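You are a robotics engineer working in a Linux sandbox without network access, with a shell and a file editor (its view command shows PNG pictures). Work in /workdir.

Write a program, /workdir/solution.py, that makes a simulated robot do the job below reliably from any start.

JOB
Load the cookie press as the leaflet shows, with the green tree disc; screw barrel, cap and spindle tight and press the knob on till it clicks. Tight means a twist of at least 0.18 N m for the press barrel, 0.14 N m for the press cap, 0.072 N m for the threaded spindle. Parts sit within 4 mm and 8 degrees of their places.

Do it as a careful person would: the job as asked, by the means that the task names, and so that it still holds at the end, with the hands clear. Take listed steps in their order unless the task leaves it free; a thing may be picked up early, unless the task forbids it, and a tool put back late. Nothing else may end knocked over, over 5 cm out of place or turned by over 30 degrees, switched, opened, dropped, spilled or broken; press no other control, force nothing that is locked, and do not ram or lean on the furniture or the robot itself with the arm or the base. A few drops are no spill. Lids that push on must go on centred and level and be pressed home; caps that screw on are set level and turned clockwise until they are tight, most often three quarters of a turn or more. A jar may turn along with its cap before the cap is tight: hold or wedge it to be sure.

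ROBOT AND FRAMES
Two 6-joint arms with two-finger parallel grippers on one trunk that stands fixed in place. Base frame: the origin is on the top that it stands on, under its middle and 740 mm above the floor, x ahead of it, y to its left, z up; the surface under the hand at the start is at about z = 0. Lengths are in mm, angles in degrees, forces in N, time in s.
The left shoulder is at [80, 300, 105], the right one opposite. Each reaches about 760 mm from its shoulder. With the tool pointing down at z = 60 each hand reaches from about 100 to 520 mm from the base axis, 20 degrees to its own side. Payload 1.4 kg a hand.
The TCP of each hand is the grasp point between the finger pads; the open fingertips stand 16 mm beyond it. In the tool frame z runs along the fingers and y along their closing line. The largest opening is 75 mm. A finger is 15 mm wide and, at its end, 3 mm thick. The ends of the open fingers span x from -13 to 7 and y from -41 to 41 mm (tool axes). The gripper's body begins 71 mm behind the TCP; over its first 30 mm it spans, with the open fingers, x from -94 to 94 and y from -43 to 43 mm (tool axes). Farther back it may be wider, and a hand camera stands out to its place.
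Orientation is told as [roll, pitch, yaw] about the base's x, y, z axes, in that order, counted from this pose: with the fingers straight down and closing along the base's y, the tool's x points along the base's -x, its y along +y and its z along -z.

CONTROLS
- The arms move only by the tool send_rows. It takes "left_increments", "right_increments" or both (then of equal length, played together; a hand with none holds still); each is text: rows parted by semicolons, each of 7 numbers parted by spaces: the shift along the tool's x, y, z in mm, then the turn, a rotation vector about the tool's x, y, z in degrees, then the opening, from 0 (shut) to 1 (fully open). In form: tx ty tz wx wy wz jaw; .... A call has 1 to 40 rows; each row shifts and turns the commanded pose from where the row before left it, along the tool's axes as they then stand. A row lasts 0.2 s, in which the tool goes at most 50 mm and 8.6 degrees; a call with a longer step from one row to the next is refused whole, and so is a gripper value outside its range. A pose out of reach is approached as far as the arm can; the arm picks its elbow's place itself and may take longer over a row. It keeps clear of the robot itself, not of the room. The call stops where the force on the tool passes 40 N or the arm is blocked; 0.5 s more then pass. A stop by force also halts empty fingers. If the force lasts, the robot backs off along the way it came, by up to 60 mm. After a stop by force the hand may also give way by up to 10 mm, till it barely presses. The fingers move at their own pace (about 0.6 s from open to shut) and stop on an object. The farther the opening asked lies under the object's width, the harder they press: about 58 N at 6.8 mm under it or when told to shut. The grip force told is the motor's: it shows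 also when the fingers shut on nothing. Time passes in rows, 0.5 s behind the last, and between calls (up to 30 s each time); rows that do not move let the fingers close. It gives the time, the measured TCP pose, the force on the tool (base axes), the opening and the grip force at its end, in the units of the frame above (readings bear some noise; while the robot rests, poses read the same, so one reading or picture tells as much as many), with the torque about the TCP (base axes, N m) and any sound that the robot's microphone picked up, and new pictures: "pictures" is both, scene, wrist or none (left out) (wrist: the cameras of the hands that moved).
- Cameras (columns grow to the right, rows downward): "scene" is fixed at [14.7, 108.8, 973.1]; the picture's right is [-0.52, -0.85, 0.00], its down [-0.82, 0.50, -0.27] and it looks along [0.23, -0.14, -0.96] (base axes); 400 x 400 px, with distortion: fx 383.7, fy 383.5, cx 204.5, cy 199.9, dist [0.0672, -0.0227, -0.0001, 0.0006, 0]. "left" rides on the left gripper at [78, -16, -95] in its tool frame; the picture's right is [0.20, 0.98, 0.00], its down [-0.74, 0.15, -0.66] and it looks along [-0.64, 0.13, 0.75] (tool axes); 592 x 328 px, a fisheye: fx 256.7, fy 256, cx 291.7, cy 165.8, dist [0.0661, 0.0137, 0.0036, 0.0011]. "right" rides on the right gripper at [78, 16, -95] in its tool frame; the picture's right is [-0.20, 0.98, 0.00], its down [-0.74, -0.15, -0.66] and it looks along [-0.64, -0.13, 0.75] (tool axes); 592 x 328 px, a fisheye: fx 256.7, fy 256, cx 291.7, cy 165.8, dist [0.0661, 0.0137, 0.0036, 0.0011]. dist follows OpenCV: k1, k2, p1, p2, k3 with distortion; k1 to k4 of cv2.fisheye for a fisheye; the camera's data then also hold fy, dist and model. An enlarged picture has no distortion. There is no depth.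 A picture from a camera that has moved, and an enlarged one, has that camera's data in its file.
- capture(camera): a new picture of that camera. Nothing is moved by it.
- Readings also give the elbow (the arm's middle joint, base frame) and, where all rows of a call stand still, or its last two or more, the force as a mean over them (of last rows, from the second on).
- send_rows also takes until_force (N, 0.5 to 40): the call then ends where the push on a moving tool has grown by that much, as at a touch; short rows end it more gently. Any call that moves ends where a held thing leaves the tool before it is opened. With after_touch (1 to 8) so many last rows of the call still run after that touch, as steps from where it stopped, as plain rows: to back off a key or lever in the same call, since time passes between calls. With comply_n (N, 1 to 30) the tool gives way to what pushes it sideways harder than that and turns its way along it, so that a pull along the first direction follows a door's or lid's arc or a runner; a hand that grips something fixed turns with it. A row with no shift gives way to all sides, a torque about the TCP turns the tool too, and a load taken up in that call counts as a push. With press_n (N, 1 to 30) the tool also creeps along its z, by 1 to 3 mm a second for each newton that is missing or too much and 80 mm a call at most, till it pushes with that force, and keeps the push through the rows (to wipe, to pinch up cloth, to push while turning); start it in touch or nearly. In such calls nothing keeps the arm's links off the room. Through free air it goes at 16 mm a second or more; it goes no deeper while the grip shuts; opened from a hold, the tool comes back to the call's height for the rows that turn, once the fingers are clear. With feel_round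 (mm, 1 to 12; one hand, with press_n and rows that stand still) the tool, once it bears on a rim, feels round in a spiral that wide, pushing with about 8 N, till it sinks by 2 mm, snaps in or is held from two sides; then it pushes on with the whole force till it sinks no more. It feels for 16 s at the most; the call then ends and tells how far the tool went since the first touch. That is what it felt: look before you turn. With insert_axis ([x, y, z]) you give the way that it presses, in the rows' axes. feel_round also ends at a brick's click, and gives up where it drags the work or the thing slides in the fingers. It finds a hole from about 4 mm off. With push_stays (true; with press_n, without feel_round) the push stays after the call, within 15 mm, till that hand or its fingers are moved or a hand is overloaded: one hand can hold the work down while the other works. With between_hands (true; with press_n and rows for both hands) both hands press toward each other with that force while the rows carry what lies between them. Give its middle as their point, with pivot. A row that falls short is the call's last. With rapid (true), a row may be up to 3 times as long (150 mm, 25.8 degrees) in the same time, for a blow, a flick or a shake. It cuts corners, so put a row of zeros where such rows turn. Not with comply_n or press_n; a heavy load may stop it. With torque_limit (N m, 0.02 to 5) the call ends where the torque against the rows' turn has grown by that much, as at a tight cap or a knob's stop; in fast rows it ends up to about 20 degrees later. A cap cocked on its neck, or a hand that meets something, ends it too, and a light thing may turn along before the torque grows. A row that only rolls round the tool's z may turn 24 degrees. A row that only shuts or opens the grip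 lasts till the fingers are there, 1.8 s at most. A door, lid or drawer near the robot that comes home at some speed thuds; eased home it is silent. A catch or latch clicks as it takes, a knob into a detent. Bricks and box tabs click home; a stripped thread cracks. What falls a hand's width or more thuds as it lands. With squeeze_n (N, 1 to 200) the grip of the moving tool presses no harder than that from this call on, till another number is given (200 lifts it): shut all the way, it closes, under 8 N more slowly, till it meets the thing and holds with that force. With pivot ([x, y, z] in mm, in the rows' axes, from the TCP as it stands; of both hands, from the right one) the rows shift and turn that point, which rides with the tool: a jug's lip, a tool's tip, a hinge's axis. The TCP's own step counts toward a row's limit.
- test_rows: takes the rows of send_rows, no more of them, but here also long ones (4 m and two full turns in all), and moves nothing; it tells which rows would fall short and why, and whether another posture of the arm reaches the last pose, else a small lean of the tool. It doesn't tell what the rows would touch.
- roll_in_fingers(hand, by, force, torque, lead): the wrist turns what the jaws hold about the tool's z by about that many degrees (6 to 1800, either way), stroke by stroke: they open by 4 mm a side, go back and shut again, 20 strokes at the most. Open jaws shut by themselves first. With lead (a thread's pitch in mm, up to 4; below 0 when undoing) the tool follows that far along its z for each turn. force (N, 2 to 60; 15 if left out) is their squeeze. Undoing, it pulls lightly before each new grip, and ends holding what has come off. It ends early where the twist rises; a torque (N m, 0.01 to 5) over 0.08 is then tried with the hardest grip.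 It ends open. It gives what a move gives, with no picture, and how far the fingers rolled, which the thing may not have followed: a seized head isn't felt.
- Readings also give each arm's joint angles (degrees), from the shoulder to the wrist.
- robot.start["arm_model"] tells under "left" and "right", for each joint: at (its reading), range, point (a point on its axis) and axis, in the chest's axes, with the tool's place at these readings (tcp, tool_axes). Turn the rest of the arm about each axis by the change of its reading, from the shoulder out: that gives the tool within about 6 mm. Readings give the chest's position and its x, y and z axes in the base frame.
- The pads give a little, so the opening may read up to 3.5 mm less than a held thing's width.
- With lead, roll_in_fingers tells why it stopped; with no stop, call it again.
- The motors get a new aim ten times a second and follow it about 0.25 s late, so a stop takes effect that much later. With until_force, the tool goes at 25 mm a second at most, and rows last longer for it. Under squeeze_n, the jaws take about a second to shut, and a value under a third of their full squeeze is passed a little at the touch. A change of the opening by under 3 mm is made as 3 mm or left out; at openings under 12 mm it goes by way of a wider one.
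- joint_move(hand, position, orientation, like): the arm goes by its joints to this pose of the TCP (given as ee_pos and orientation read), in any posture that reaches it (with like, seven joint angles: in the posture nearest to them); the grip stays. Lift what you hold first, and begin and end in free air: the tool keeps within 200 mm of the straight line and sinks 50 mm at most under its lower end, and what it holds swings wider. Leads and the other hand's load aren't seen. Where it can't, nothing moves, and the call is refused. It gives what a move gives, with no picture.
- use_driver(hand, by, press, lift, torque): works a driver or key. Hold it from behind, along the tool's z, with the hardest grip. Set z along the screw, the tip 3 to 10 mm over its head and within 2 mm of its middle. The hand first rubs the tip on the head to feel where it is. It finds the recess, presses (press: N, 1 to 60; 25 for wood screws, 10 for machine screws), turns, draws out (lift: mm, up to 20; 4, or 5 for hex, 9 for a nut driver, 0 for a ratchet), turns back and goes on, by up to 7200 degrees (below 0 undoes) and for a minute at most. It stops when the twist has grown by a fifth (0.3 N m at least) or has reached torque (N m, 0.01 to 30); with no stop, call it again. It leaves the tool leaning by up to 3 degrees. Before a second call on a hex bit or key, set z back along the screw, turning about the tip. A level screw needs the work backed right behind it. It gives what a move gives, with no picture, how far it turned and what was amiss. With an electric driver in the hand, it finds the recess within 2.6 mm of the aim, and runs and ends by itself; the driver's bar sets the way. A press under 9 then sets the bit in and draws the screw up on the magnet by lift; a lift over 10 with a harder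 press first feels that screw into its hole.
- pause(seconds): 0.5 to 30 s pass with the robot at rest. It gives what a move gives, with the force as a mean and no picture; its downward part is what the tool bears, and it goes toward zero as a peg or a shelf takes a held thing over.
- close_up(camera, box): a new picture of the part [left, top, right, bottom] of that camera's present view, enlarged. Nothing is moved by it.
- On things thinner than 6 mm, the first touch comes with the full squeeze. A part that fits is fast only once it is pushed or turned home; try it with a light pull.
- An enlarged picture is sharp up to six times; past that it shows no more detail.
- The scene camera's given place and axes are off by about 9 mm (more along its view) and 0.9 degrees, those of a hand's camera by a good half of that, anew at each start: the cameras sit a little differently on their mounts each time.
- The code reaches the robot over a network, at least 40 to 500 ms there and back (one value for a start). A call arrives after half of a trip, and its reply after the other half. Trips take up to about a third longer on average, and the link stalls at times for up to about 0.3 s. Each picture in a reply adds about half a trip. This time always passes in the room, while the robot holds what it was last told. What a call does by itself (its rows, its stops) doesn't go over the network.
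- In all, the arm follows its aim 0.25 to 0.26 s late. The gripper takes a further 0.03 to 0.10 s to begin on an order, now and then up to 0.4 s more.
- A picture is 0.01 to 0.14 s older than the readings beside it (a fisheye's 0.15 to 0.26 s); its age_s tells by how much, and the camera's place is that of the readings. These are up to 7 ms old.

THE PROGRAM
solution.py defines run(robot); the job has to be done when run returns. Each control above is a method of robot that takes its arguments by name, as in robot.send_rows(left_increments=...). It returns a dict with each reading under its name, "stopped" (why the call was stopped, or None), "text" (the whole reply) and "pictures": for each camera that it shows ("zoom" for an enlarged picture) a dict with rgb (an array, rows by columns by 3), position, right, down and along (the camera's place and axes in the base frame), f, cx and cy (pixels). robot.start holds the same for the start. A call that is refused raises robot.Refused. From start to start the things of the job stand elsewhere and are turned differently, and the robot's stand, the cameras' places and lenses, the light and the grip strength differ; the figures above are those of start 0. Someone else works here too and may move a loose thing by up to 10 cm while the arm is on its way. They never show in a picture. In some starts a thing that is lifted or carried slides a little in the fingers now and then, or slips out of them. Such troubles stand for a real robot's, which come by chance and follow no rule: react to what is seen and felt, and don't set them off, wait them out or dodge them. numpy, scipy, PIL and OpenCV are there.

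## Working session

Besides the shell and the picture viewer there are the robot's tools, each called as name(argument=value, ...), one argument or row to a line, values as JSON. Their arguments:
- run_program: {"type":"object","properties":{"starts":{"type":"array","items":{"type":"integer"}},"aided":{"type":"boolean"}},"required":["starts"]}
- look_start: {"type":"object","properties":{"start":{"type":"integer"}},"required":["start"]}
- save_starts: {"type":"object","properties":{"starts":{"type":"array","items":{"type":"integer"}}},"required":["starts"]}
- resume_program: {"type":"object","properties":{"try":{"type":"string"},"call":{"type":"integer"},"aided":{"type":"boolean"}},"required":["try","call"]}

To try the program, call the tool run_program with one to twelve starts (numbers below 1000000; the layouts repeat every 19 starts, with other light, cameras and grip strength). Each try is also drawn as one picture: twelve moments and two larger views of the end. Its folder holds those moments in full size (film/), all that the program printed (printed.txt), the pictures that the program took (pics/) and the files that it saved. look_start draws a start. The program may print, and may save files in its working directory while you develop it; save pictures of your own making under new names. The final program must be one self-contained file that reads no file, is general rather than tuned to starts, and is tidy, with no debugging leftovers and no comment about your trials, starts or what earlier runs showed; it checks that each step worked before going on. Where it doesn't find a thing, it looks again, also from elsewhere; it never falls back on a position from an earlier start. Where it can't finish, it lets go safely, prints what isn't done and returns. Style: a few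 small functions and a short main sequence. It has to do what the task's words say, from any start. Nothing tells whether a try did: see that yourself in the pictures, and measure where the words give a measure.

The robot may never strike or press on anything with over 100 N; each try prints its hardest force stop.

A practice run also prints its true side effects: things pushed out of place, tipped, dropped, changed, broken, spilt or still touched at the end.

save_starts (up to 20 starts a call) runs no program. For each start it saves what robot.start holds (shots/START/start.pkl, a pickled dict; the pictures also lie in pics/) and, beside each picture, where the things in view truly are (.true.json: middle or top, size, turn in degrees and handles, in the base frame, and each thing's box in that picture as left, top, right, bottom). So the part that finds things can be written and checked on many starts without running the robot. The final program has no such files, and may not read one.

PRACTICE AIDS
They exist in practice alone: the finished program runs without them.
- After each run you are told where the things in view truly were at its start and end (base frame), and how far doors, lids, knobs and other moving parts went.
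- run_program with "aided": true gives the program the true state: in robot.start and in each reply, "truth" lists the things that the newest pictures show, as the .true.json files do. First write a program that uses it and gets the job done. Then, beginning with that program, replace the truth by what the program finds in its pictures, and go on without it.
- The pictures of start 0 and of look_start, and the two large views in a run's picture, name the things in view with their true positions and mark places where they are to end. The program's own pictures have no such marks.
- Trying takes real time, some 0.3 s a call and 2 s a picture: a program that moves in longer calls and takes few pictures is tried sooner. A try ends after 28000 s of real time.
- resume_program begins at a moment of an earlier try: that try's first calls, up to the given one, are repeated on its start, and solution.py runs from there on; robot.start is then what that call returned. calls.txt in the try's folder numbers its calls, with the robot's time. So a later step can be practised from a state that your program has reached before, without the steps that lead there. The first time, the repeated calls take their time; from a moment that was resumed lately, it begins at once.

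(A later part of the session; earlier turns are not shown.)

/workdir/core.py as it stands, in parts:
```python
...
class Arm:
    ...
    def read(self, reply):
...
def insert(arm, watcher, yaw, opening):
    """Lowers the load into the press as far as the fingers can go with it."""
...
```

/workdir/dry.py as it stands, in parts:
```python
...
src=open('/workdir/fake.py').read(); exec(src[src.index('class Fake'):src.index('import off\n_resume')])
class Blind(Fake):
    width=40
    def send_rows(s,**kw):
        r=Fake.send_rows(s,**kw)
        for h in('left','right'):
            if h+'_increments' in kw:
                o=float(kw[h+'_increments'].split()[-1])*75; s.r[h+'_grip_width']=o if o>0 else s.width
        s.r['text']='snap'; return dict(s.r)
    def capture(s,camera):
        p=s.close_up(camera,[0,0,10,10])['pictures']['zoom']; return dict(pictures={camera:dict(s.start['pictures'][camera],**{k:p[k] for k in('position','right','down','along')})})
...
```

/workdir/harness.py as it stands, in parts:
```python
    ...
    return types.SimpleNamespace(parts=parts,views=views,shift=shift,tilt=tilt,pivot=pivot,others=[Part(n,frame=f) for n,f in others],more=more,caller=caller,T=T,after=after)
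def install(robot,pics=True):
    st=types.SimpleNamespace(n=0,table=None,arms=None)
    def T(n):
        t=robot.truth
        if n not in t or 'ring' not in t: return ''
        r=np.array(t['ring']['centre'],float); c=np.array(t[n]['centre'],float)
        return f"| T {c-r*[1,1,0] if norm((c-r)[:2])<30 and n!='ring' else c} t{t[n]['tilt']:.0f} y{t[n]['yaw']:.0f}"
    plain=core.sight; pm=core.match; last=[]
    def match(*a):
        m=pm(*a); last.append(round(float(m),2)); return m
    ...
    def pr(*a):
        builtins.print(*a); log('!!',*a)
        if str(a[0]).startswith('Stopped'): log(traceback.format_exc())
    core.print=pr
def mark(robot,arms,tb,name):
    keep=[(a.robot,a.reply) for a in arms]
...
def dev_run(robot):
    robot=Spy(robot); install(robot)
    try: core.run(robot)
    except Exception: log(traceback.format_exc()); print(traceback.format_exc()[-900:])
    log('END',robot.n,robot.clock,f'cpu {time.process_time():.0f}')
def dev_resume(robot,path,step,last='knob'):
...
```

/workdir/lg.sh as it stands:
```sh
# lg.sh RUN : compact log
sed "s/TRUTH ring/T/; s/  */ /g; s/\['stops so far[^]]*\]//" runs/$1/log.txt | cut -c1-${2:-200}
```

View /workdir/tmp/m.png

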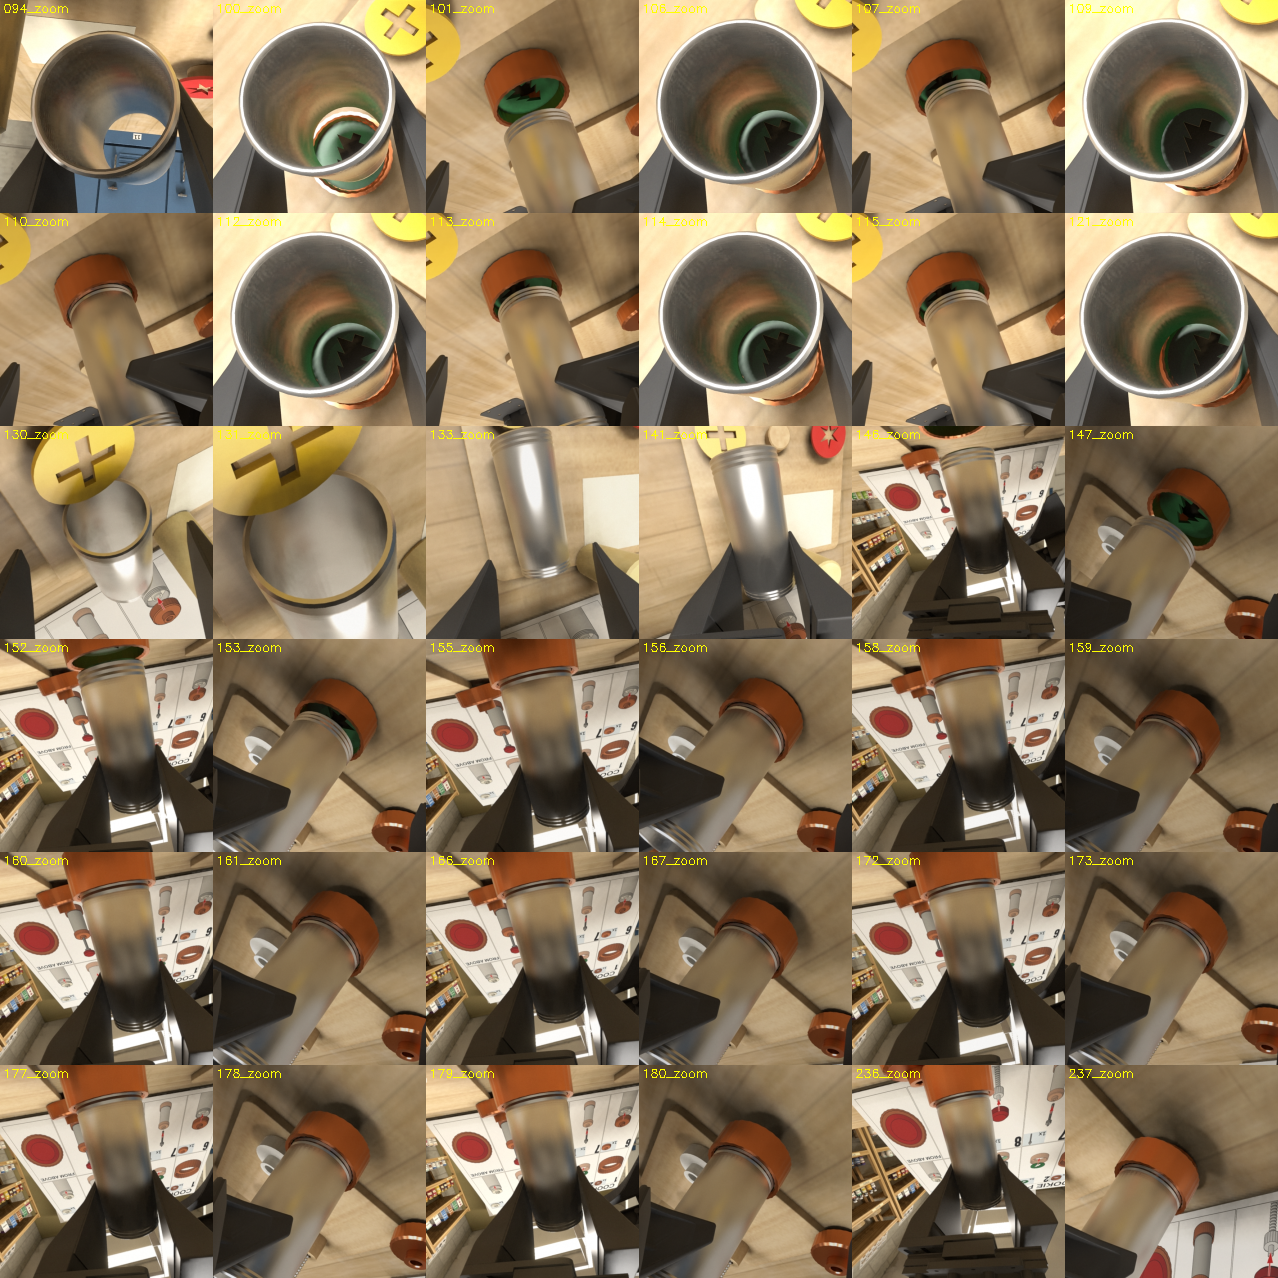

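```bash
cd /workdir; python - <<'EOF'
s=open('/workdir/harness.py').read()
s=s.replace("        if str(a[0]).startswith('Stopped'): log(traceback.format_exc())","        if str(a[0]).startswith('Stopped'): log(traceback.format_exc())\n        if not str(a[0]).startswith('The '): st.bad+=1\n        if st.bad>=LIMIT[0]: raise Enough()")
s=s.replace("st=types.SimpleNamespace(n=0,","st=types.SimpleNamespace(bad=0,n=0,")
s=s.replace("def install(","LIMIT=[99]\nclass Enough(BaseException): pass\ndef install(")
s=s.replace("    try: core.run(robot)\n","    try: core.run(robot)\n    except Enough: pass\n")
open('/workdir/harness.py','w').write(s)
EOF
sed -i "s/^class Blind(Fake):/class Blind(Fake):/; s/s.r\['text'\]='snap'/s.r['text']='snap'; s.r['left_finger_force']=s.r['right_finger_force']=5/" dry.py; OMP_NUM_THREADS=1 python dry.py 5 1 | tail -2
cat > solution.py <<'EOF'
import sys; sys.path.insert(0,'/workdir')
from harness import *
LIMIT[0]=4
def run(robot): dev_run(robot)
EOF
```

```text
The press is loaded, tight and has its knob on.
5 617 calls 1050 s cpu 49 views 16 l15.9/12 n0/- l14.0/95A l12.6/63 l15.5/28 r16.0/12 r16.0/12 r16.0/30 r15.4/28 | l12:150 r12:150 r30:96 | r264/78/21/34 r248/56/22/18 r290/65/26/13 l278/76/26/20 l280/76/26/20 l246/67/21/73 l285/78/24/20
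```

run_program(
  starts=[66,68,69,71],
  aided=true,
)

```text
start 66: the program ran to its end; ended at 897 s after 316 calls; force stops 0; side effects: press dough broken; press dough is still touched; picture: runs/035_start66/film.png
truly, at the start (base frame, mm): press nose ring middle [195.0, 18.0, 11.0], turned -109.0 degrees; tree disc middle [179.0, 210.0, 23.0], turned -88.0 degrees; chilled dough log middle [296.0, 227.0, 47.0], turned 63.0 degrees; piston middle [290.0, -140.0, 19.0], turned -76.0 degrees; press barrel middle [267.0, 150.0, 32.0], turned 123.0 degrees; press cap middle [327.0, -52.0, 18.0], turned -114.0 degrees; threaded spindle middle [290.0, -200.0, 62.0], turned -90.0 degrees; press knob middle [157.0, -159.0, 18.0], turned 84.0 degrees; disc board middle [234.0, 212.0, 11.0], turned -88.0 degrees; star disc middle [177.0, 272.0, 23.0], turned -88.0 degrees; cross disc middle [181.0, 148.0, 23.0], turned -88.0 degrees; parts board middle [240.0, -150.0, 18.0], turned -90.0 degrees; leaflet middle [489.0, 26.0, 133.0], turned -86.0 degrees
truly, at the end (base frame, mm): press nose ring middle [169.0, -9.0, 11.0], turned 41.0 degrees; tree disc middle [168.0, -10.0, 11.0], turned 92.0 degrees; chilled dough log middle [296.0, 229.0, 48.0], turned 63.0 degrees; piston middle [289.0, -141.0, 19.0], turned -76.0 degrees; press barrel middle [169.0, -9.0, 65.0], turned 124.0 degrees; press cap middle [326.0, -52.0, 18.0], turned -114.0 degrees; threaded spindle middle [290.0, -201.0, 62.0], turned -89.0 degrees; press knob middle [157.0, -161.0, 18.0], turned 85.0 degrees; disc board middle [234.0, 212.0, 11.0], turned -88.0 degrees; star disc middle [177.0, 272.0, 23.0], turned -88.0 degrees; cross disc middle [181.0,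 148.0, 23.0], turned -88.0 degrees; leaflet middle [489.0, 26.0, 133.0], turned -86.0 degrees; parts board middle [240.0, -152.0, 18.0], turned -89.0 degrees
The barrel is tight: it took 0.24 N m.
dough: the left arm was stopped (stopped in row 4 (left hand): the held thing left the tool; the commanded pose is now the measured one)
dough: the dough is not where it should be
dough: the dough is not where it should be
dough: the dough is not where it should be

start 68: the program ran to its end; ended at 692 s after 239 calls; force stops 0; side effects: press dough broken; press dough is still touched; picture: runs/035_start68/film.png
truly, at the start (base frame, mm): press nose ring middle [231.0, 2.0, 11.0], turned -69.0 degrees; tree disc middle [235.0, 160.0, 23.0], turned -90.0 degrees; chilled dough log middle [346.0, 193.0, 47.0], turned 10.0 degrees; piston middle [268.0, -185.0, 19.0], turned 37.0 degrees; press barrel middle [398.0, 26.0, 24.0], turned -23.0 degrees; press cap middle [362.0, -121.0, 21.0], turned -22.0 degrees; threaded spindle middle [340.0, -250.0, 62.0], turned -90.0 degrees; press knob middle [240.0, -250.0, 18.0], turned -90.0 degrees; parts board middle [290.0, -200.0, 18.0], turned -90.0 degrees; star disc middle [235.0, 222.0, 23.0], turned -90.0 degrees; disc board middle [290.0, 160.0, 11.0], turned -90.0 degrees; leaflet middle [545.0, -93.0, 133.0], turned -85.0 degrees; cross disc middle [235.0, 98.0, 23.0], turned -90.0 degrees
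truly, at the end (base frame, mm): press nose ring middle [227.0, -8.0, 11.0], turned -106.0 degrees; tree disc middle [228.0, -8.0, 11.0], turned 144.0 degrees; chilled dough log middle [346.0, 191.0, 47.0], turned 8.0 degrees; piston middle [268.0, -185.0, 19.0], turned 37.0 degrees; press barrel middle [227.0, -8.0, 65.0], turned 16.0 degrees; press cap middle [362.0, -121.0, 21.0], turned -22.0 degrees; threaded spindle middle [340.0, -250.0, 62.0], turned -90.0 degrees; press knob middle [240.0, -250.0, 18.0], turned -90.0 degrees; disc board middle [290.0, 160.0, 11.0], turned -90.0 degrees; star disc middle [235.0, 222.0, 23.0], turned -90.0 degrees; cross disc middle [235.0, 98.0, 23.0], turned -90.0 degrees; leaflet middle [545.0, -93.0, 133.0], turned -85.0 degrees; parts board middle [290.0, -200.0, 18.0], turned -90.0 degrees
The barrel is tight: it took 0.24 N m.
dough: the left arm was stopped (stopped in row 5 (left hand): the held thing left the tool; the commanded pose is now the measured one)
dough: the left arm was stopped (stopped in row 4 (left hand): the held thing left the tool; the commanded pose is now the measured one)
dough: the left arm was stopped (stopped in row 6 (left hand): the held thing left the tool; the commanded pose is now the measured one)
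dough: the left arm was stopped (stopped in row 5 (left hand): the held thing left the tool; the commanded pose is now the measured one)

start 69: the program ran to its end; ended at 1009 s after 372 calls; force stops 2, the hardest at 40 N; side effects: press barrel is still touched; picture: runs/035_start69/film.png
truly, at the start (base frame, mm): press nose ring middle [220.0, -37.0, 11.0], turned -99.0 degrees; tree disc middle [192.0, 183.0, 23.0], turned -95.0 degrees; chilled dough log middle [338.0, 182.0, 47.0], turned 96.0 degrees; piston middle [194.0, -131.0, 19.0], turned -23.0 degrees; press barrel middle [272.0, 100.0, 32.0], turned 79.0 degrees; press cap middle [341.0, -96.0, 17.0], turned -101.0 degrees; threaded spindle middle [290.0, -250.0, 62.0], turned -90.0 degrees; press knob middle [228.0, -238.0, 18.0], turned -87.0 degrees; parts board middle [240.0, -200.0, 18.0], turned -90.0 degrees; disc board middle [247.0, 178.0, 11.0], turned -95.0 degrees; star disc middle [197.0, 245.0, 23.0], turned -95.0 degrees; cross disc middle [186.0, 121.0, 23.0], turned -95.0 degrees; leaflet middle [488.0, -16.0, 133.0], turned -90.0 degrees; chip cookie middle [807.0, -150.0, 119.0], turned -83.0 degrees
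truly, at the end (base frame, mm): press nose ring middle [217.0, -30.0, 11.0], turned -117.0 degrees; tree disc middle [216.0, -30.0, 11.0], turned 169.0 degrees; chilled dough log middle [338.0, 182.0, 47.0], turned 96.0 degrees; piston middle [194.0, -131.0, 19.0], turned -23.0 degrees; press barrel middle [217.0, -30.0, 68.0], turned -118.0 degrees; press cap middle [341.0, -96.0, 17.0], turned -101.0 degrees; threaded spindle middle [290.0, -250.0, 62.0], turned -90.0 degrees; press knob middle [228.0, -238.0, 18.0], turned -87.0 degrees; cross disc middle [186.0, 121.0, 23.0], turned -95.0 degrees; parts board middle [240.0, -200.0, 18.0], turned -90.0 degrees; disc board middle [247.0, 178.0, 11.0], turned -95.0 degrees; leaflet middle [488.0, -16.0, 133.0], turned -90.0 degrees; star disc middle [197.0, 245.0, 23.0], turned -95.0 degrees
barrel: the barrel is not where it should be
barrel: the barrel doesn't go in
barrel: the right arm was stopped (stopped in row 4 (right hand): the force on the tool passed its limit at 40 N (the readings are from after the stop); the commanded pose is now the measured one)
barrel: the right arm was stopped (stopped in row 4 (right hand): the force on the tool passed its limit at 40 N (the readings are from after the stop); the commanded pose is now the measured one)

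start 71: the program ran to its end; ended at 1051 s after 438 calls; force stops 0; side effects: none; picture: runs/035_start71/film.png
truly, at the start (base frame, mm): press nose ring middle [214.0, 57.0, 11.0], turned -101.0 degrees; tree disc middle [185.0, 210.0, 23.0], turned -90.0 degrees; chilled dough log middle [319.0, 171.0, 47.0], turned -111.0 degrees; piston middle [168.0, -160.0, 19.0], turned -23.0 degrees; press barrel middle [249.0, 183.0, 32.0], turned -86.0 degrees; press cap middle [302.0, -74.0, 21.0], turned 6.0 degrees; threaded spindle middle [290.0, -200.0, 62.0], turned -90.0 degrees; press knob middle [333.0, -252.0, 17.0], turned 11.0 degrees; leaflet middle [489.0, 98.0, 133.0], turned -95.0 degrees; disc board middle [240.0, 210.0, 11.0], turned -90.0 degrees; star disc middle [185.0, 272.0, 23.0], turned -90.0 degrees; parts board middle [240.0, -150.0, 18.0], turned -90.0 degrees; cross disc middle [185.0, 148.0, 23.0], turned -90.0 degrees
truly, at the end (base frame, mm): press nose ring middle [215.0, 11.0, 11.0], turned -161.0 degrees; tree disc middle [215.0, 11.0, 11.0], turned 137.0 degrees; chilled dough log middle [319.0, 171.0, 47.0], turned -111.0 degrees; piston middle [168.0, -160.0, 19.0], turned -23.0 degrees; press barrel middle [215.0, 11.0, 65.0], turned -87.0 degrees; press cap middle [302.0, -74.0, 21.0], turned 6.0 degrees; threaded spindle middle [290.0, -200.0, 62.0], turned -90.0 degrees; press knob middle [333.0, -252.0, 17.0], turned 11.0 degrees; cross disc middle [185.0, 148.0, 23.0], turned -90.0 degrees; parts board middle [240.0, -150.0, 18.0], turned -90.0 degrees; disc board middle [240.0, 210.0, 11.0], turned -90.0 degrees; star disc middle [185.0, 272.0, 23.0], turned -90.0 degrees; leaflet middle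 [489.0, 98.0, 133.0], turned -95.0 degrees
barrel: the barrel doesn't go in
barrel: the left arm was stopped (out of reach)
while withdrawing: the left arm was stopped (out of reach)
barrel: the barrel doesn't get tight
```

```bash
cd /workdir; for b in 035_start66 035_start68; do sh lg.sh $b 260 | grep -A4 "squeeze_n': 6" | cut -c1-200 | head -24; done
```

```text
 #214 583.4 l n7 {'squeeze_n': 6} [292.2, 223.2, 90.8] [-2.0, -21.4, 5.4] F [0.38, -0.39, 0.46] [0.01, -0.05, 0.0] w 32.2 0.6 stopped in row 4 (left hand): the held thing left the tool; the commanded 
!! dough: the left arm was stopped (stopped in row 4 (left hand): the held thing left the tool; the commanded pose is now the measured one)
>> withdraw 214 left
 #215 585.4 l n6 [292.2, 223.2, 90.8] [-2.0, -21.4, 5.4] F [-0.41, -0.18, 0.32] [0.01, 0.02, 0.0] w 32.2 0.8 
 #216 587.1 l n4 [292.2, 223.1, 90.8] [-1.9, -21.4, 5.4] F [-0.01, -0.35, 0.37] [-0.03, 0.0, 0.01] w 44.2 0.1 
--
 #225 607.2 l n7 {'squeeze_n': 6} [309.9, 225.8, 78.5] [-1.2, -26.2, 5.1] F [1.18, -1.54, 0.79] [0.07, 0.03, 0.06] w 33.0 0.6 
!! dough: the dough is not where it should be
>> withdraw 225 left
 #226 609.2 l n6 [310.0, 225.8, 78.6] [-1.2, -26.2, 5.1] F [1.06, -1.24, -0.35] [0.03, 0.03, 0.07] w 33.0 0.0 
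 #227 610.9 l n4 [310.1, 225.0, 77.8] [-1.1, -26.1, 5.0] F [-3.27, 0.79, -1.9] [-0.02, 0.02, 0.04] w 45.0 0.1 
--
 #316 896.4 l n7 {'squeeze_n': 6} [309.2, 222.1, 79.8] [-0.4, -26.0, -13.8] F [0.17, -0.01, 0.41] [0.05, 0.03, 0.03] w 32.0 0.3 
!! dough: the dough is not where it should be
END 316 896.4 cpu 157
 #210 620.1 l n7 {'squeeze_n': 6} [343.5, 194.7, 85.3] [1.3, -26.9, 0.5] F [1.58, -0.68, 0.73] [-0.06, -0.04, 0.01] w 31.0 6.9 stopped in row 5 (left hand): the held thing left the tool; the commanded
!! dough: the left arm was stopped (stopped in row 5 (left hand): the held thing left the tool; the commanded pose is now the measured one)
>> withdraw 210 left
 #211 622.0 l n6 [343.5, 194.7, 85.3] [1.3, -26.9, 0.5] F [0.27, -0.21, 0.43] [0.01, 0.05, 0.0] w 31.2 6.7 
 #212 623.7 l n4 [343.5, 194.6, 85.3] [1.3, -26.9, 0.5] F [0.29, -0.46, 0.11] [-0.02, 0.0, 0.03] w 43.1 0.1 
--
 #219 640.0 l n7 {'squeeze_n': 6} [342.9, 193.4, 84.1] [1.8, -27.0, 6.1] F [-3.14, 0.77, 0.44] [0.01, 0.02, 0.01] w 30.4 7.3 stopped in row 4 (left hand): the held thing left the tool; the commanded p
!! dough: the left arm was stopped (stopped in row 4 (left hand): the held thing left the tool; the commanded pose is now the measured one)
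>> withdraw 219 left
 #220 641.9 l n6 [342.9, 193.4, 84.1] [1.8, -27.0, 6.1] F [-0.84, 0.19, -0.4] [0.03, -0.03, 0.06] w 30.4 7.2 
 #221 643.3 l n4 [342.9, 193.4, 84.1] [1.8, -27.0, 6.1] F [-0.17, 0.14, -0.14] [0.02, -0.04, 0.02] w 42.5 0.1 
--
 #229 665.6 l n7 {'squeeze_n': 6} [343.7, 193.4, 82.9] [1.3, -26.8, -5.5] F [-1.19, 0.23, 0.57] [0.01, -0.04, 0.02] w 31.2 6.7 stopped in row 6 (left hand): the held thing left the tool; the commanded
!! dough: the left arm was stopped (stopped in row 6 (left hand): the held thing left the tool; the commanded pose is now the measured one)
>> withdraw 229 left
 #230 667.5 l n6 [343.7, 193.4, 82.9] [1.3, -26.8, -5.5] F [-0.6, 0.44, -0.9] [-0.04, 0.02, 0.02] w 31.2 6.4 
 #231 669.1 l n4 [343.7, 193.5, 82.9] [1.3, -26.8, -5.5] F [-0.17, 0.28, -0.18] [-0.03, -0.02, -0.02] w 43.1 0.0 
--
 #239 691.6 l n7 {'squeeze_n': 6} [345.3, 193.8, 84.3] [1.0, -27.1, -11.3] F [2.46, -0.73, 0.76] [0.02, -0.01, -0.03] w 32.1 0.4 stopped in row 5 (left hand): the held thing left the tool; the command
!! dough: the left arm was stopped (stopped in row 5 (left hand): the held thing left the tool; the commanded pose is now the measured one)
END 239 691.6 cpu 115
```

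```bash
cd /workdir; sh lg.sh 035_start69 250 | sed -n '/put_in.*barrel/,$p' | grep -v "register\|find_press\|measure_load \[" | cut -c1-175 | head -75
```

```text
>> put_in 115 barrel right
 #116 332.0 r n20 [209.2, -34.7, 115.7] [8.5, -70.1, 11.1] F [-0.74, 3.45, 0.07] [-0.04, 0.09, 0.08] w 46.1 50.0 
<< astray [ 2. 25.7 0.8] | T [ 1. 2. 95.] t2 y122
<< vantages left score 11.5
 #117 338.8 l n22 [203.3, 65.1, 122.4] [-28.9, -26.2, -46.2] F [0.23, -0.25, 2.34] [0.1, 0.05, 0.08] w 75.0 0.1 
<< watcher left dist 250 slant 55 ease 23 side 0
<< look (True, True) est [ 3.1 2.1 42.8] drift [-1.5 -2.5 -1.4] | T [ 1. 2. 95.] t2 y122
<< astray [ 3.7 15.8 0.6] | T [ 1. 2. 95.] t2 y122
 #120 343.6 r n6 [205.7, -37.3, 97.3] [8.6, -69.8, 10.8] F [0.64, -1.0, 1.91] [-0.08, 0.05, 0.11] w 46.1 50.2 
 #121 349.4 r n26 [206.0, -36.5, 99.6] [9.3, -69.8, 10.0] F [1.7, -5.4, -2.9] [0.07, 0.04, 0.08] w 46.1 50.2 
 #122 355.2 r n26 [207.2, -38.0, 99.7] [10.0, -69.9, 8.7] F [-1.5, 4.0, -0.1] [-0.04, -0.01, -0.04] w 46.1 49.4 
<< look (True, True) est [ 0.2 -1.3 26.5] drift [-2.4 -0.7 -0.7] | T [-1. -1. 80.] t2 y121
<< astray [ 1.3 -0.5 0.4] | T [-1. -1. 80.] t2 y121
 #125 359.2 r n3 [208.2, -38.7, 99.7] [10.1, -69.8, 8.8] F [-1.8, 3.39, -0.52] [-0.04, 0.0, -0.09] w 46.1 49.5 
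 #126 365.0 r n26 [207.2, -38.3, 99.3] [10.4, -69.9, 8.6] F [-1.6, 4.3, 1.2] [-0.03, 0.02, -0.07] w 46.1 49.8 
 #127 370.8 r n26 [207.1, -36.0, 101.4] [12.1, -70.0, 7.0] F [-0.8, 1.8, -1.1] [0.03, 0.02, 0.0] w 46.1 50.2 
<< look (True, True) est [-0.4 1.1 28.2] drift [-2.6 -1. -0.5] | T [-2. 1. 82.] t2 y122
<< astray [1.2 1.2 0.2] | T [-2. 1. 82.] t2 y122
 #130 374.1 r n3 [207.2, -37.2, 101.1] [12.3, -70.0, 6.8] F [-2.37, 5.18, 0.11] [-0.1, 0.09, 0.02] w 46.1 50.6 
 #131 379.9 r n26 [207.8, -36.0, 102.0] [13.1, -70.3, 6.1] F [-0.7, 3.6, 0.5] [0.02, -0.02, -0.01] w 46.1 49.6 
 #132 385.7 r n26 [206.9, -38.1, 99.3] [12.2, -70.3, 7.0] F [-0.5, 0.1, 1.6] [-0.06, 0.03, -0.03] w 46.1 49.7 
<< look (True, True) est [ 0.7 -0.9 26.4] drift [-2.9 -0. 0.2] | T [-1. -1. 80.] t2 y122
<< astray [ 1.1 -0.6 0.5] | T [-1. -1. 80.] t2 y122
 #135 389.5 r n3 [206.2, -36.2, 99.0] [11.3, -69.8, 7.8] F [1.93, -4.75, -2.64] [0.0, -0.06, -0.04] w 46.1 49.8 
 #136 395.3 r n26 [206.4, -37.0, 99.6] [11.0, -69.9, 8.1] F [-1.0, 0.6, 1.9] [-0.04, 0.04, -0.04] w 46.1 49.5 
 #137 401.3 r n26 [206.9, -38.1, 99.6] [10.4, -69.9, 8.7] F [-2.3, 4.6, 0.2] [-0.06, -0.05, -0.03] w 46.1 49.6 
<< look (True, True) est [-0.9 -1.1 26.3] drift [-3. -0.3 0.2] | T [-2. -1. 80.] t2 y122
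<< astray [ 1.4 -0.7 0.7] | T [-2. -1. 80.] t2 y122
 #140 405.3 r n3 [206.7, -37.7, 99.5] [11.6, -70.2, 7.7] F [-1.46, 4.07, 0.38] [-0.05, 0.14, 0.04] w 46.1 49.8 
 #141 411.1 r n26 [207.3, -38.1, 100.4] [11.8, -70.6, 7.2] F [-1.9, 0.3, 2.2] [-0.02, 0.01, -0.03] w 46.1 50.4 
 #142 416.9 r n26 [208.1, -37.8, 101.3] [12.4, -70.6, 6.7] F [0.1, 3.1, -2.4] [0.04, -0.04, -0.01] w 46.1 49.7 
<< look (True, True) est [ 1. -0.4 28. ] drift [-3. -0.9 -0.3] | T [-1. 0. 81.] t2 y122
<< astray [1.1 1. 0.4] | T [-1. 0. 81.] t2 y122
<< astray [ 1.1 28. 0.4] | T [-1. 0. 81.] t2 y122
 #145 421.6 r n9 [210.3, -37.3, 92.7] [12.9, -71.8, 5.1] F [-1.71, -1.57, 7.23] [-0.19, 0.05, -0.01] w 46.1 50.0 
<< look (True, True) est [ 3.4 -2.1 19.5] drift [-7.1 -0.2 -0.7] | T [ 1. -1. 74.] t3 y120
<< astray [3.9 2.1 0.6] | T [ 1. -1. 74.] t3 y120
 #148 426.2 r n6 [208.6, -37.7, 101.6] [11.0, -71.0, 7.7] F [1.32, -0.29, -4.94] [0.06, -0.09, -0.08] w 46.1 49.8 
<< look (True, True) est [ 0.9 -3.5 27.3] drift [-8. -0.3 -0.1] | T [-1. -2. 82.] t3 y121
<< astray [3.6 5.3 2. ] | T [-1. -2. 82.] t3 y121
<< look (True, True) est [ 1.4 -3.5 27.4] drift [-8.8 -0.9 0.2] | T [-1. -2. 82.] t3 y121
<< astray [3.8 0.4 2.9] | T [-1. -2. 82.] t3 y121
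 #153 431.9 r n3 [203.7, -34.9, 99.5] [10.6, -73.8, 8.9] F [-0.3, -0.58, 2.52] [-0.05, 0.09, 0.07] w 46.1 49.7 
 #154 437.7 r n26 [203.9, -34.1, 101.7] [11.6, -73.9, 7.5] F [-1.3, 0.5, 2.6] [-0.05, 0.02, -0.03] w 46.1 50.3 
 #155 443.5 r n26 [204.0, -34.8, 101.6] [11.3, -73.9, 7.7] F [0.8, 1.1, -2.1] [0.0, -0.02, -0.01] w 46.1 49.4 
<< look (True, True) est [-0.5 -0.2 27.6] drift [-9.4 -0.9 -0.2] | T [-5. 1. 82.] t6 y121
<< astray [0.6 0.6 0.6] | T [-5. 1. 82.] t6 y121
<< astray [ 0.6 27.6 0.6] | T [-5. 1. 82.] t6 y121
 #158 448.2 r n9 [204.8, -34.7, 89.6] [10.8, -74.2, 8.0] F [-2.27, -1.03, 4.19] [-0.14, 0.1, 0.02] w 46.1 50.0 
<< look (True, True) est [-0.6 2.5 15.8] drift [-9.6 -5. -1.2] | T [-5. 0. 71.] t6 y121
<< astray [ 2.6 -1.6 0.5] | T [-5. 0. 71.] t6 y121
 #161 452.4 r n6 [205.0, -34.3, 103.1] [12.2, -74.3, 6.8] F [1.04, 0.46, -5.14] [0.12, -0.02, -0.03] w 46.1 49.8 
<< look (True, True) est [ 0.5 -0. 29.9] drift [-9.3 -6.1 -1.1] | T [-5. 0. 84.] t6 y121
<< astray [0.5 7.9 4.8] | T [-5. 0. 84.] t6 y121
<< look (True, True) est [ 0.5 -0.1 30.2] drift [-9.7 -6.1 -0.8] | T [-5. 0. 84.] t6 y121
<< astray [0.5 3.2 4.9] | T [-5. 0. 84.] t6 y121
 #166 458.9 r n4 [210.2, -33.4, 102.7] [12.5, -69.5, 6.6] F [0.45, 1.15, -5.14] [0.07, -0.07, -0.06] w 46.1 49.7 
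 #167 464.7 r n26 [210.1, -33.5, 101.2] [11.7, -69.4, 7.3] F [0.5, -0.8, -1.4] [0.0, 0.06, -0.04] w 46.1 49.8 
 #168 470.5 r n26 [210.2, -34.6, 99.8] [12.1, -69.4, 6.9] F [-2.1, 3.6, -0.1] [-0.08, 0.03, -0.03] w 46.1 49.9 
<< look (True, True) est [-0.3 -0.8 25.2] drift [-9.8 -4.8 0.8] | T [-1. 0. 79.] t1 y122
<< astray [ 0.9 -1.8 0.3] | T [-1. 0. 79.] t1 y122
 #171 473.7 r n3 [211.2, -33.3, 101.2] [12.3, -69.5, 6.6] F [-0.28, -2.06, -2.06] [0.07, 0.02, 0.0] w 46.1 49.9 
 #172 479.5 r n26 [209.9, -33.9, 101.2] [11.4, -69.7, 7.7] F [-0.7, 3.4, 1.1] [-0.03, 0.0, -0.02] w 46.1 49.4 
 #173 485.3 r n26 [211.9, -34.1, 103.3] [11.9, -69.9, 7.0] F [-2.3, 4.8, -0.4] [-0.02, -0.01, -0.04] w 46.1 50.1 
<< look (True, True) est [ 1.2 0.4 29.5] drift [-9.2 -5.7 0.5] | T [ 0. 0. 83.] t2 y121
<< astray [1.2 2.5 0.5] | T [ 0. 0. 83.] t2 y121
 #176 489.1 r n3 [211.6, -34.7, 101.9] [11.9, -69.5, 7.3] F [-1.19, 2.85, -1.56] [0.11, -0.03, -0.11] w 46.1 49.9 
 #177 494.9 r n26 [211.1, -34.2, 100.6] [10.9, -69.4, 8.3] F [-1.1, 3.3, 0.5] [-0.05, 0.01, 0.02] w 46.1 49.8 
 #178 500.6 r n26 [211.3, -33.9, 100.8] [11.3, -69.4, 7.8] F [-0.3, 2.8, 0.2] [-0.02, 0.04, -0.02] w 46.1 49.6 
<< look (True, True) est [ 0.9 0.6 19.1] drift [-9.3 -5.5 0.8] | T [ 1. 0. 81.] t1 y121
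<< astray [ 1.1 -7.9 0.4] | T [ 1. 0. 81.] t1 y121
 #181 504.6 r n4 [210.3, -33.6, 110.0] [13.0, -69.6, 6.4] F [2.4, -0.38, -4.42] [0.08, 0.07, 0.09] w 46.1 49.5 
 #182 510.4 r n26 [209.6, -33.8, 108.6] [11.6, -69.8, 7.7] F [2.8, -4.6, -2.7] [0.0, 0.03, 0.06] w 46.1 49.8 
 #183 516.2 r n26 [211.2, -35.6, 108.8] [11.6, -69.9, 7.3] F [-1.8, 2.6, 0.5] [0.02, 0.03, 0.0] w 46.1 49.8 
<< look (True, True) est [ 2. -7. 30.] drift [-9.4 -7.4 -8.6] | T [ 0. -1. 89.] t2 y121
```

```bash
cd /workdir; cat t_ins.py; for r in 028 029 033 035; do python t_ins.py $r | grep -i barrel | cut -c1-1500; done; sh lg.sh 035_start69 250 | sed -n '/#183 /,$p' | grep -v "register\|find_press\|measure_load \[" | grep -v "^ #" | cut -c1-175 | head -70
```

```text
import glob,re,sys,numpy as np
from collections import defaultdict
out=defaultdict(list)
for f in sorted(sum([glob.glob(f'runs/{r}_start*/log.txt') for r in sys.argv[1:]],[])):
    L=open(f).read().split('\n'); part=None
    for i,l in enumerate(L):
        if l.startswith('>> put_in'): part=l.split()[3]; last=None; F=None
        if part and l.startswith(' #') and ' n' in l:
            m=re.search(r'F \[([^\]]*)\]',l); Fn=float(m.group(1).split(',')[2])
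        if part and l.startswith('<< look') and L[i+1].startswith('<< astray'): last=L[i+1]; F=Fn
        if part and last and (l.startswith('<< vantages') or l.startswith('>> withdraw') or l.startswith('<< stroke')):
            a=re.findall(r'\[([^\]]*)\]',last); e=np.array(a[0].split(),float); t=a[1].split() if len(a)>1 else ['0']*3
            out[part].append(f"{f.split('start')[1][:-8]}:{e[0]:.1f}/{e[1]:.1f}/{e[2]:.1f}/F{F:.0f}/z{float(t[2]):.0f}"); part=None
for p,v in out.items(): print(p,*v)
barrel 21:3.2/-1.2/3.6/F9/z76 23:0.5/-1.7/0.3/F2/z70 27:1.1/-1.9/0.7/F4/z70 28:0.6/-2.8/0.7/F6/z71 30:0.4/-1.6/0.3/F3/z70 31:2.6/-1.7/1.0/F5/z70 32:1.5/-2.2/1.0/F4/z70 33:4.1/16.2/0.4/F3/z151 33:6.7/8.2/2.1/F-1/z144 33:24.9/16.4/17.3/F1/z173 33:19.2/2.0/10.1/F-2/z163 33:4.6/-3.4/0.8/F-13/z161 33:0.6/-0.8/0.4/F6/z70
barrel 34:0.9/-1.9/0.3/F4/z70 35:2.6/1.4/1.3/F7/z74 35:1.2/-1.7/0.8/F4/z70 36:1.9/-1.8/0.8/F4/z70 37:2.8/-2.1/1.3/F3/z74 37:1.3/-1.7/1.7/F3/z70 38:0.7/-2.8/0.8/F5/z70 39:2.6/-3.4/0.6/F5/z70 40:1.5/-1.4/0.8/F4/z70 41:0.3/-1.0/0.3/F5/z70 42:1.7/-3.0/0.4/F1/z70 43:0.5/-1.0/0.8/F7/z70 44:0.3/-1.2/0.4/F4/z70 45:1.6/-2.1/1.4/F6/z70
barrel 47:0.8/-3.0/0.9/F5/z70 48:0.6/-1.3/0.3/F3/z70 50:0.7/-2.7/1.3/F6/z70 51:1.3/-1.9/0.5/F4/z70 53:1.1/-3.2/0.2/F5/z70 55:0.1/-3.0/0.7/F5/z70 56:1.0/-1.8/0.3/F4/z70 57:1.4/-4.4/0.2/F3/z70 58:0.7/-1.9/0.2/F4/z70 60:1.7/-2.6/1.6/F5/z70 62:0.5/-3.0/0.5/F6/z70 63:0.5/-2.0/0.6/F6/z70
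barrel 66:1.3/-2.5/1.0/F6/z71 68:1.0/-6.3/0.5/F4/z73 69:4.3/8.2/2.6/F-5/z85 69:0.2/-3.8/1.9/F5/z71 71:20.4/6.7/2.4/F-7/z79 71:0.8/-0.3/3.4/F4/z71
<< look (True, True) est [ 2. -7. 30.] drift [-9.4 -7.4 -8.6] | T [ 0. -1. 89.] t2 y121
<< astray [7.3 3. 0.6] | T [ 0. -1. 89.] t2 y121
<< look (True, True) est [ 1. -1.9 26.8] drift [-9.4 -6.3 -7.3] | T [-2. 5. 86.] t2 y122
<< astray [ 2.2 -0.2 0.4] | T [-2. 5. 86.] t2 y122
<< look (True, True) est [ 0.4 1.5 28.6] drift [-10. -6. -5.8] | T [-3. 6. 87.] t2 y122
<< astray [1.5 1.6 1.8] | T [-3. 6. 87.] t2 y122
<< astray [ 1.5 28.6 1.8] | T [-3. 6. 87.] t2 y122
<< look (True, True) est [ 0.9 3. 18.3] drift [-11.6 -3.7 -1.1] | T [-2. 7. 75.] t3 y121
<< astray [3.1 0.9 3.1] | T [-2. 7. 75.] t3 y121
<< look (True, True) est [-0.3 2.9 32.6] drift [-12.8 -0.8 1.5] | T [-2. 6. 89.] t3 y121
<< astray [ 2.9 10.6 5.6] | T [-2. 6. 89.] t3 y121
<< look (True, True) est [ 0.4 3.2 32.9] drift [-13.2 -2.4 1. ] | T [-2. 7. 89.] t3 y121
<< astray [3.2 5.9 5.4] | T [-2. 7. 89.] t3 y121
<< look (True, True) est [ 1.2 2.1 30.3] drift [-12. -3.6 -2.1] | T [-6. 4. 86.] t8 y121
<< astray [2.4 3.3 0.5] | T [-6. 4. 86.] t8 y121
<< look (True, True) est [-0.8 0.1 27. ] drift [-12.4 -5.6 -3.2] | T [-7. 3. 83.] t8 y122
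<< astray [ 0.8 -0. 0.7] | T [-7. 3. 83.] t8 y122
<< look (True, True) est [ 1.7 2.1 28.6] drift [-13.5 1.2 2.6] | T [-6. 4. 84.] t8 y122
<< astray [2.7 1.6 0.2] | T [-6. 4. 84.] t8 y122
<< look (True, True) est [-1.2 -1.5 25.7] drift [-12. -5.9 -4.3] | T [-7. 2. 82.] t8 y122
<< astray [ 1.9 -1.3 1.2] | T [-7. 2. 82.] t8 y122
<< look (True, True) est [ 0.8 0.5 28.3] drift [-11.1 0.9 0.5] | T [-5. 3. 84.] t10 y121
<< astray [1. 1.3 1.7] | T [-5. 3. 84.] t10 y121
<< astray [ 1. 28.3 1.7] | T [-5. 3. 84.] t10 y121
<< look (True, True) est [ 3.3 2.5 19.3] drift [-10.9 -1.4 -0.8] | T [-5. 0. 73.] t10 y121
<< astray [4.2 1.9 3.2] | T [-5. 0. 73.] t10 y121
<< look (True, True) est [ 4.3 0.5 30.2] drift [-11.5 -1.9 -0. ] | T [-5. -1. 85.] t10 y121
<< astray [4.3 8.2 2.6] | T [-5. -1. 85.] t10 y121
!! barrel: the barrel doesn't go in
>> withdraw 235 left
>> withdraw 235 right
>> put_in 237 barrel right
<< astray [ 1.7 26.6 0.3] | T [-7. 2. 99.] t7 y122
<< vantages left score 11.2
<< watcher left dist 249 slant 56 ease 26 side 12
<< look (True, True) est [ 0. -0.1 43.5] drift [-13.1 0.4 2.6] | T [-8. 2. 99.] t7 y122
<< astray [ 0.1 16.5 1.7] | T [-8. 2. 99.] t7 y122
<< look (True, True) est [-1.4 -0.1 24.7] drift [-13.3 0.4 2.6] | T [-9. 0. 81.] t9 y122
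<< astray [ 1.4 -2.3 0.1] | T [-9. 0. 81.] t9 y122
<< look (True, True) est [-1.7 -1.7 26.9] drift [-11.9 2.5 2. ] | T [-8. 0. 82.] t9 y122
<< astray [ 2.4 -0.1 0.4] | T [-8. 0. 82.] t9 y122
<< look (True, True) est [ 1.2 0.4 26.3] drift [-11.5 1.3 2.6] | T [-6. 2. 82.] t9 y122
<< astray [ 1.3 -0.7 0.6] | T [-6. 2. 82.] t9 y122
<< look (True, True) est [-0.6 -1.5 27.2] drift [-10.5 0.7 0.4] | T [-6. 1. 83.] t8 y122
<< astray [1.6 0.2 0.2] | T [-6. 1. 83.] t8 y122
<< look (True, True) est [-1.4 8.8 26.5] drift [-9.5 -9. 1.9] | T [-5. 2. 82.] t8 y122
<< astray [ 8.9 -0.5 0.8] | T [-5. 2. 82.] t8 y122
<< look (True, True) est [ 3.1 -7.2 26.9] drift [-9.4 -4.2 -2.6] | T [-3. -8. 82.] t9 y122
<< astray [ 7.8 -0.1 2. ] | T [-3. -8. 82.] t9 y122
<< astray [ 7.8 26.9 2. ] | T [-3. -8. 82.] t9 y122
<< look (True, True) est [ 4.9 -1.7 21.8] drift [-9.5 -1.4 -0.9] | T [-2. -5. 75.] t9 y121
<< astray [5.2 4.4 4.3] | T [-2. -5. 75.] t9 y121
<< look (True, True) est [ 5.8 -6. 30.1] drift [-9.7 -4.5 -2.9] | T [-3. -7. 85.] t9 y121
<< astray [8.4 8.1 3.6] | T [-3. -7. 85.] t9 y121
<< look (True, True) est [ 5.3 -6.9 29.6] drift [-9.7 -5.1 -3.2] | T [-3. -7. 85.] t9 y121
<< astray [8.7 2.6 3.2] | T [-3. -7. 85.] t9 y121
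<< look (True, True) est [ 0.2 1.2 27.3] drift [-10.4 -2.4 -0.6] | T [-6. 3. 82.] t6 y122
<< astray [1.2 0.3 0.9] | T [-6. 3. 82.] t6 y122
<< look (True, True) est [-0.5 -1.4 26.8] drift [-11.4 -4.3 -1.3] | T [-7. 2. 82.] t6 y122
<< astray [ 1.4 -0.2 1.1] | T [-7. 2. 82.] t6 y122
<< look (True, True) est [-2.4 -1.3 26.5] drift [-11.5 1.6 2.4] | T [-7. 2. 82.] t7 y122
<< astray [ 2.7 -0.5 1.5] | T [-7. 2. 82.] t7 y122
<< look (True, True) est [ 1.7 0.1 27.6] drift [-11.8 -6.2 -3. ] | T [-5. 4. 84.] t8 y122
<< astray [1.7 0.6 0.7] | T [-5. 4. 84.] t8 y122
<< look (True, True) est [ 1.3 -1. 26.8] drift [-13.3 -3.4 -0.8] | T [-6. 2. 83.] t9 y122
<< astray [ 1.6 -0.2 0.7] | T [-6. 2. 83.] t9 y122
<< look (True, True) est [-1.4 9.6 27.2] drift [-12.6 -8.1 2.6] | T [-7. 3. 82.] t9 y122
<< astray [9.6 0.2 0.9] | T [-7. 3. 82.] t9 y122
<< astray [ 9.6 27.2 0.9] | T [-7. 3. 82.] t9 y122
<< look (True, True) est [-0.5 9.4 15.9] drift [-12.6 -11.8 0.7] | T [-6. -1. 72.] t10 y122
```

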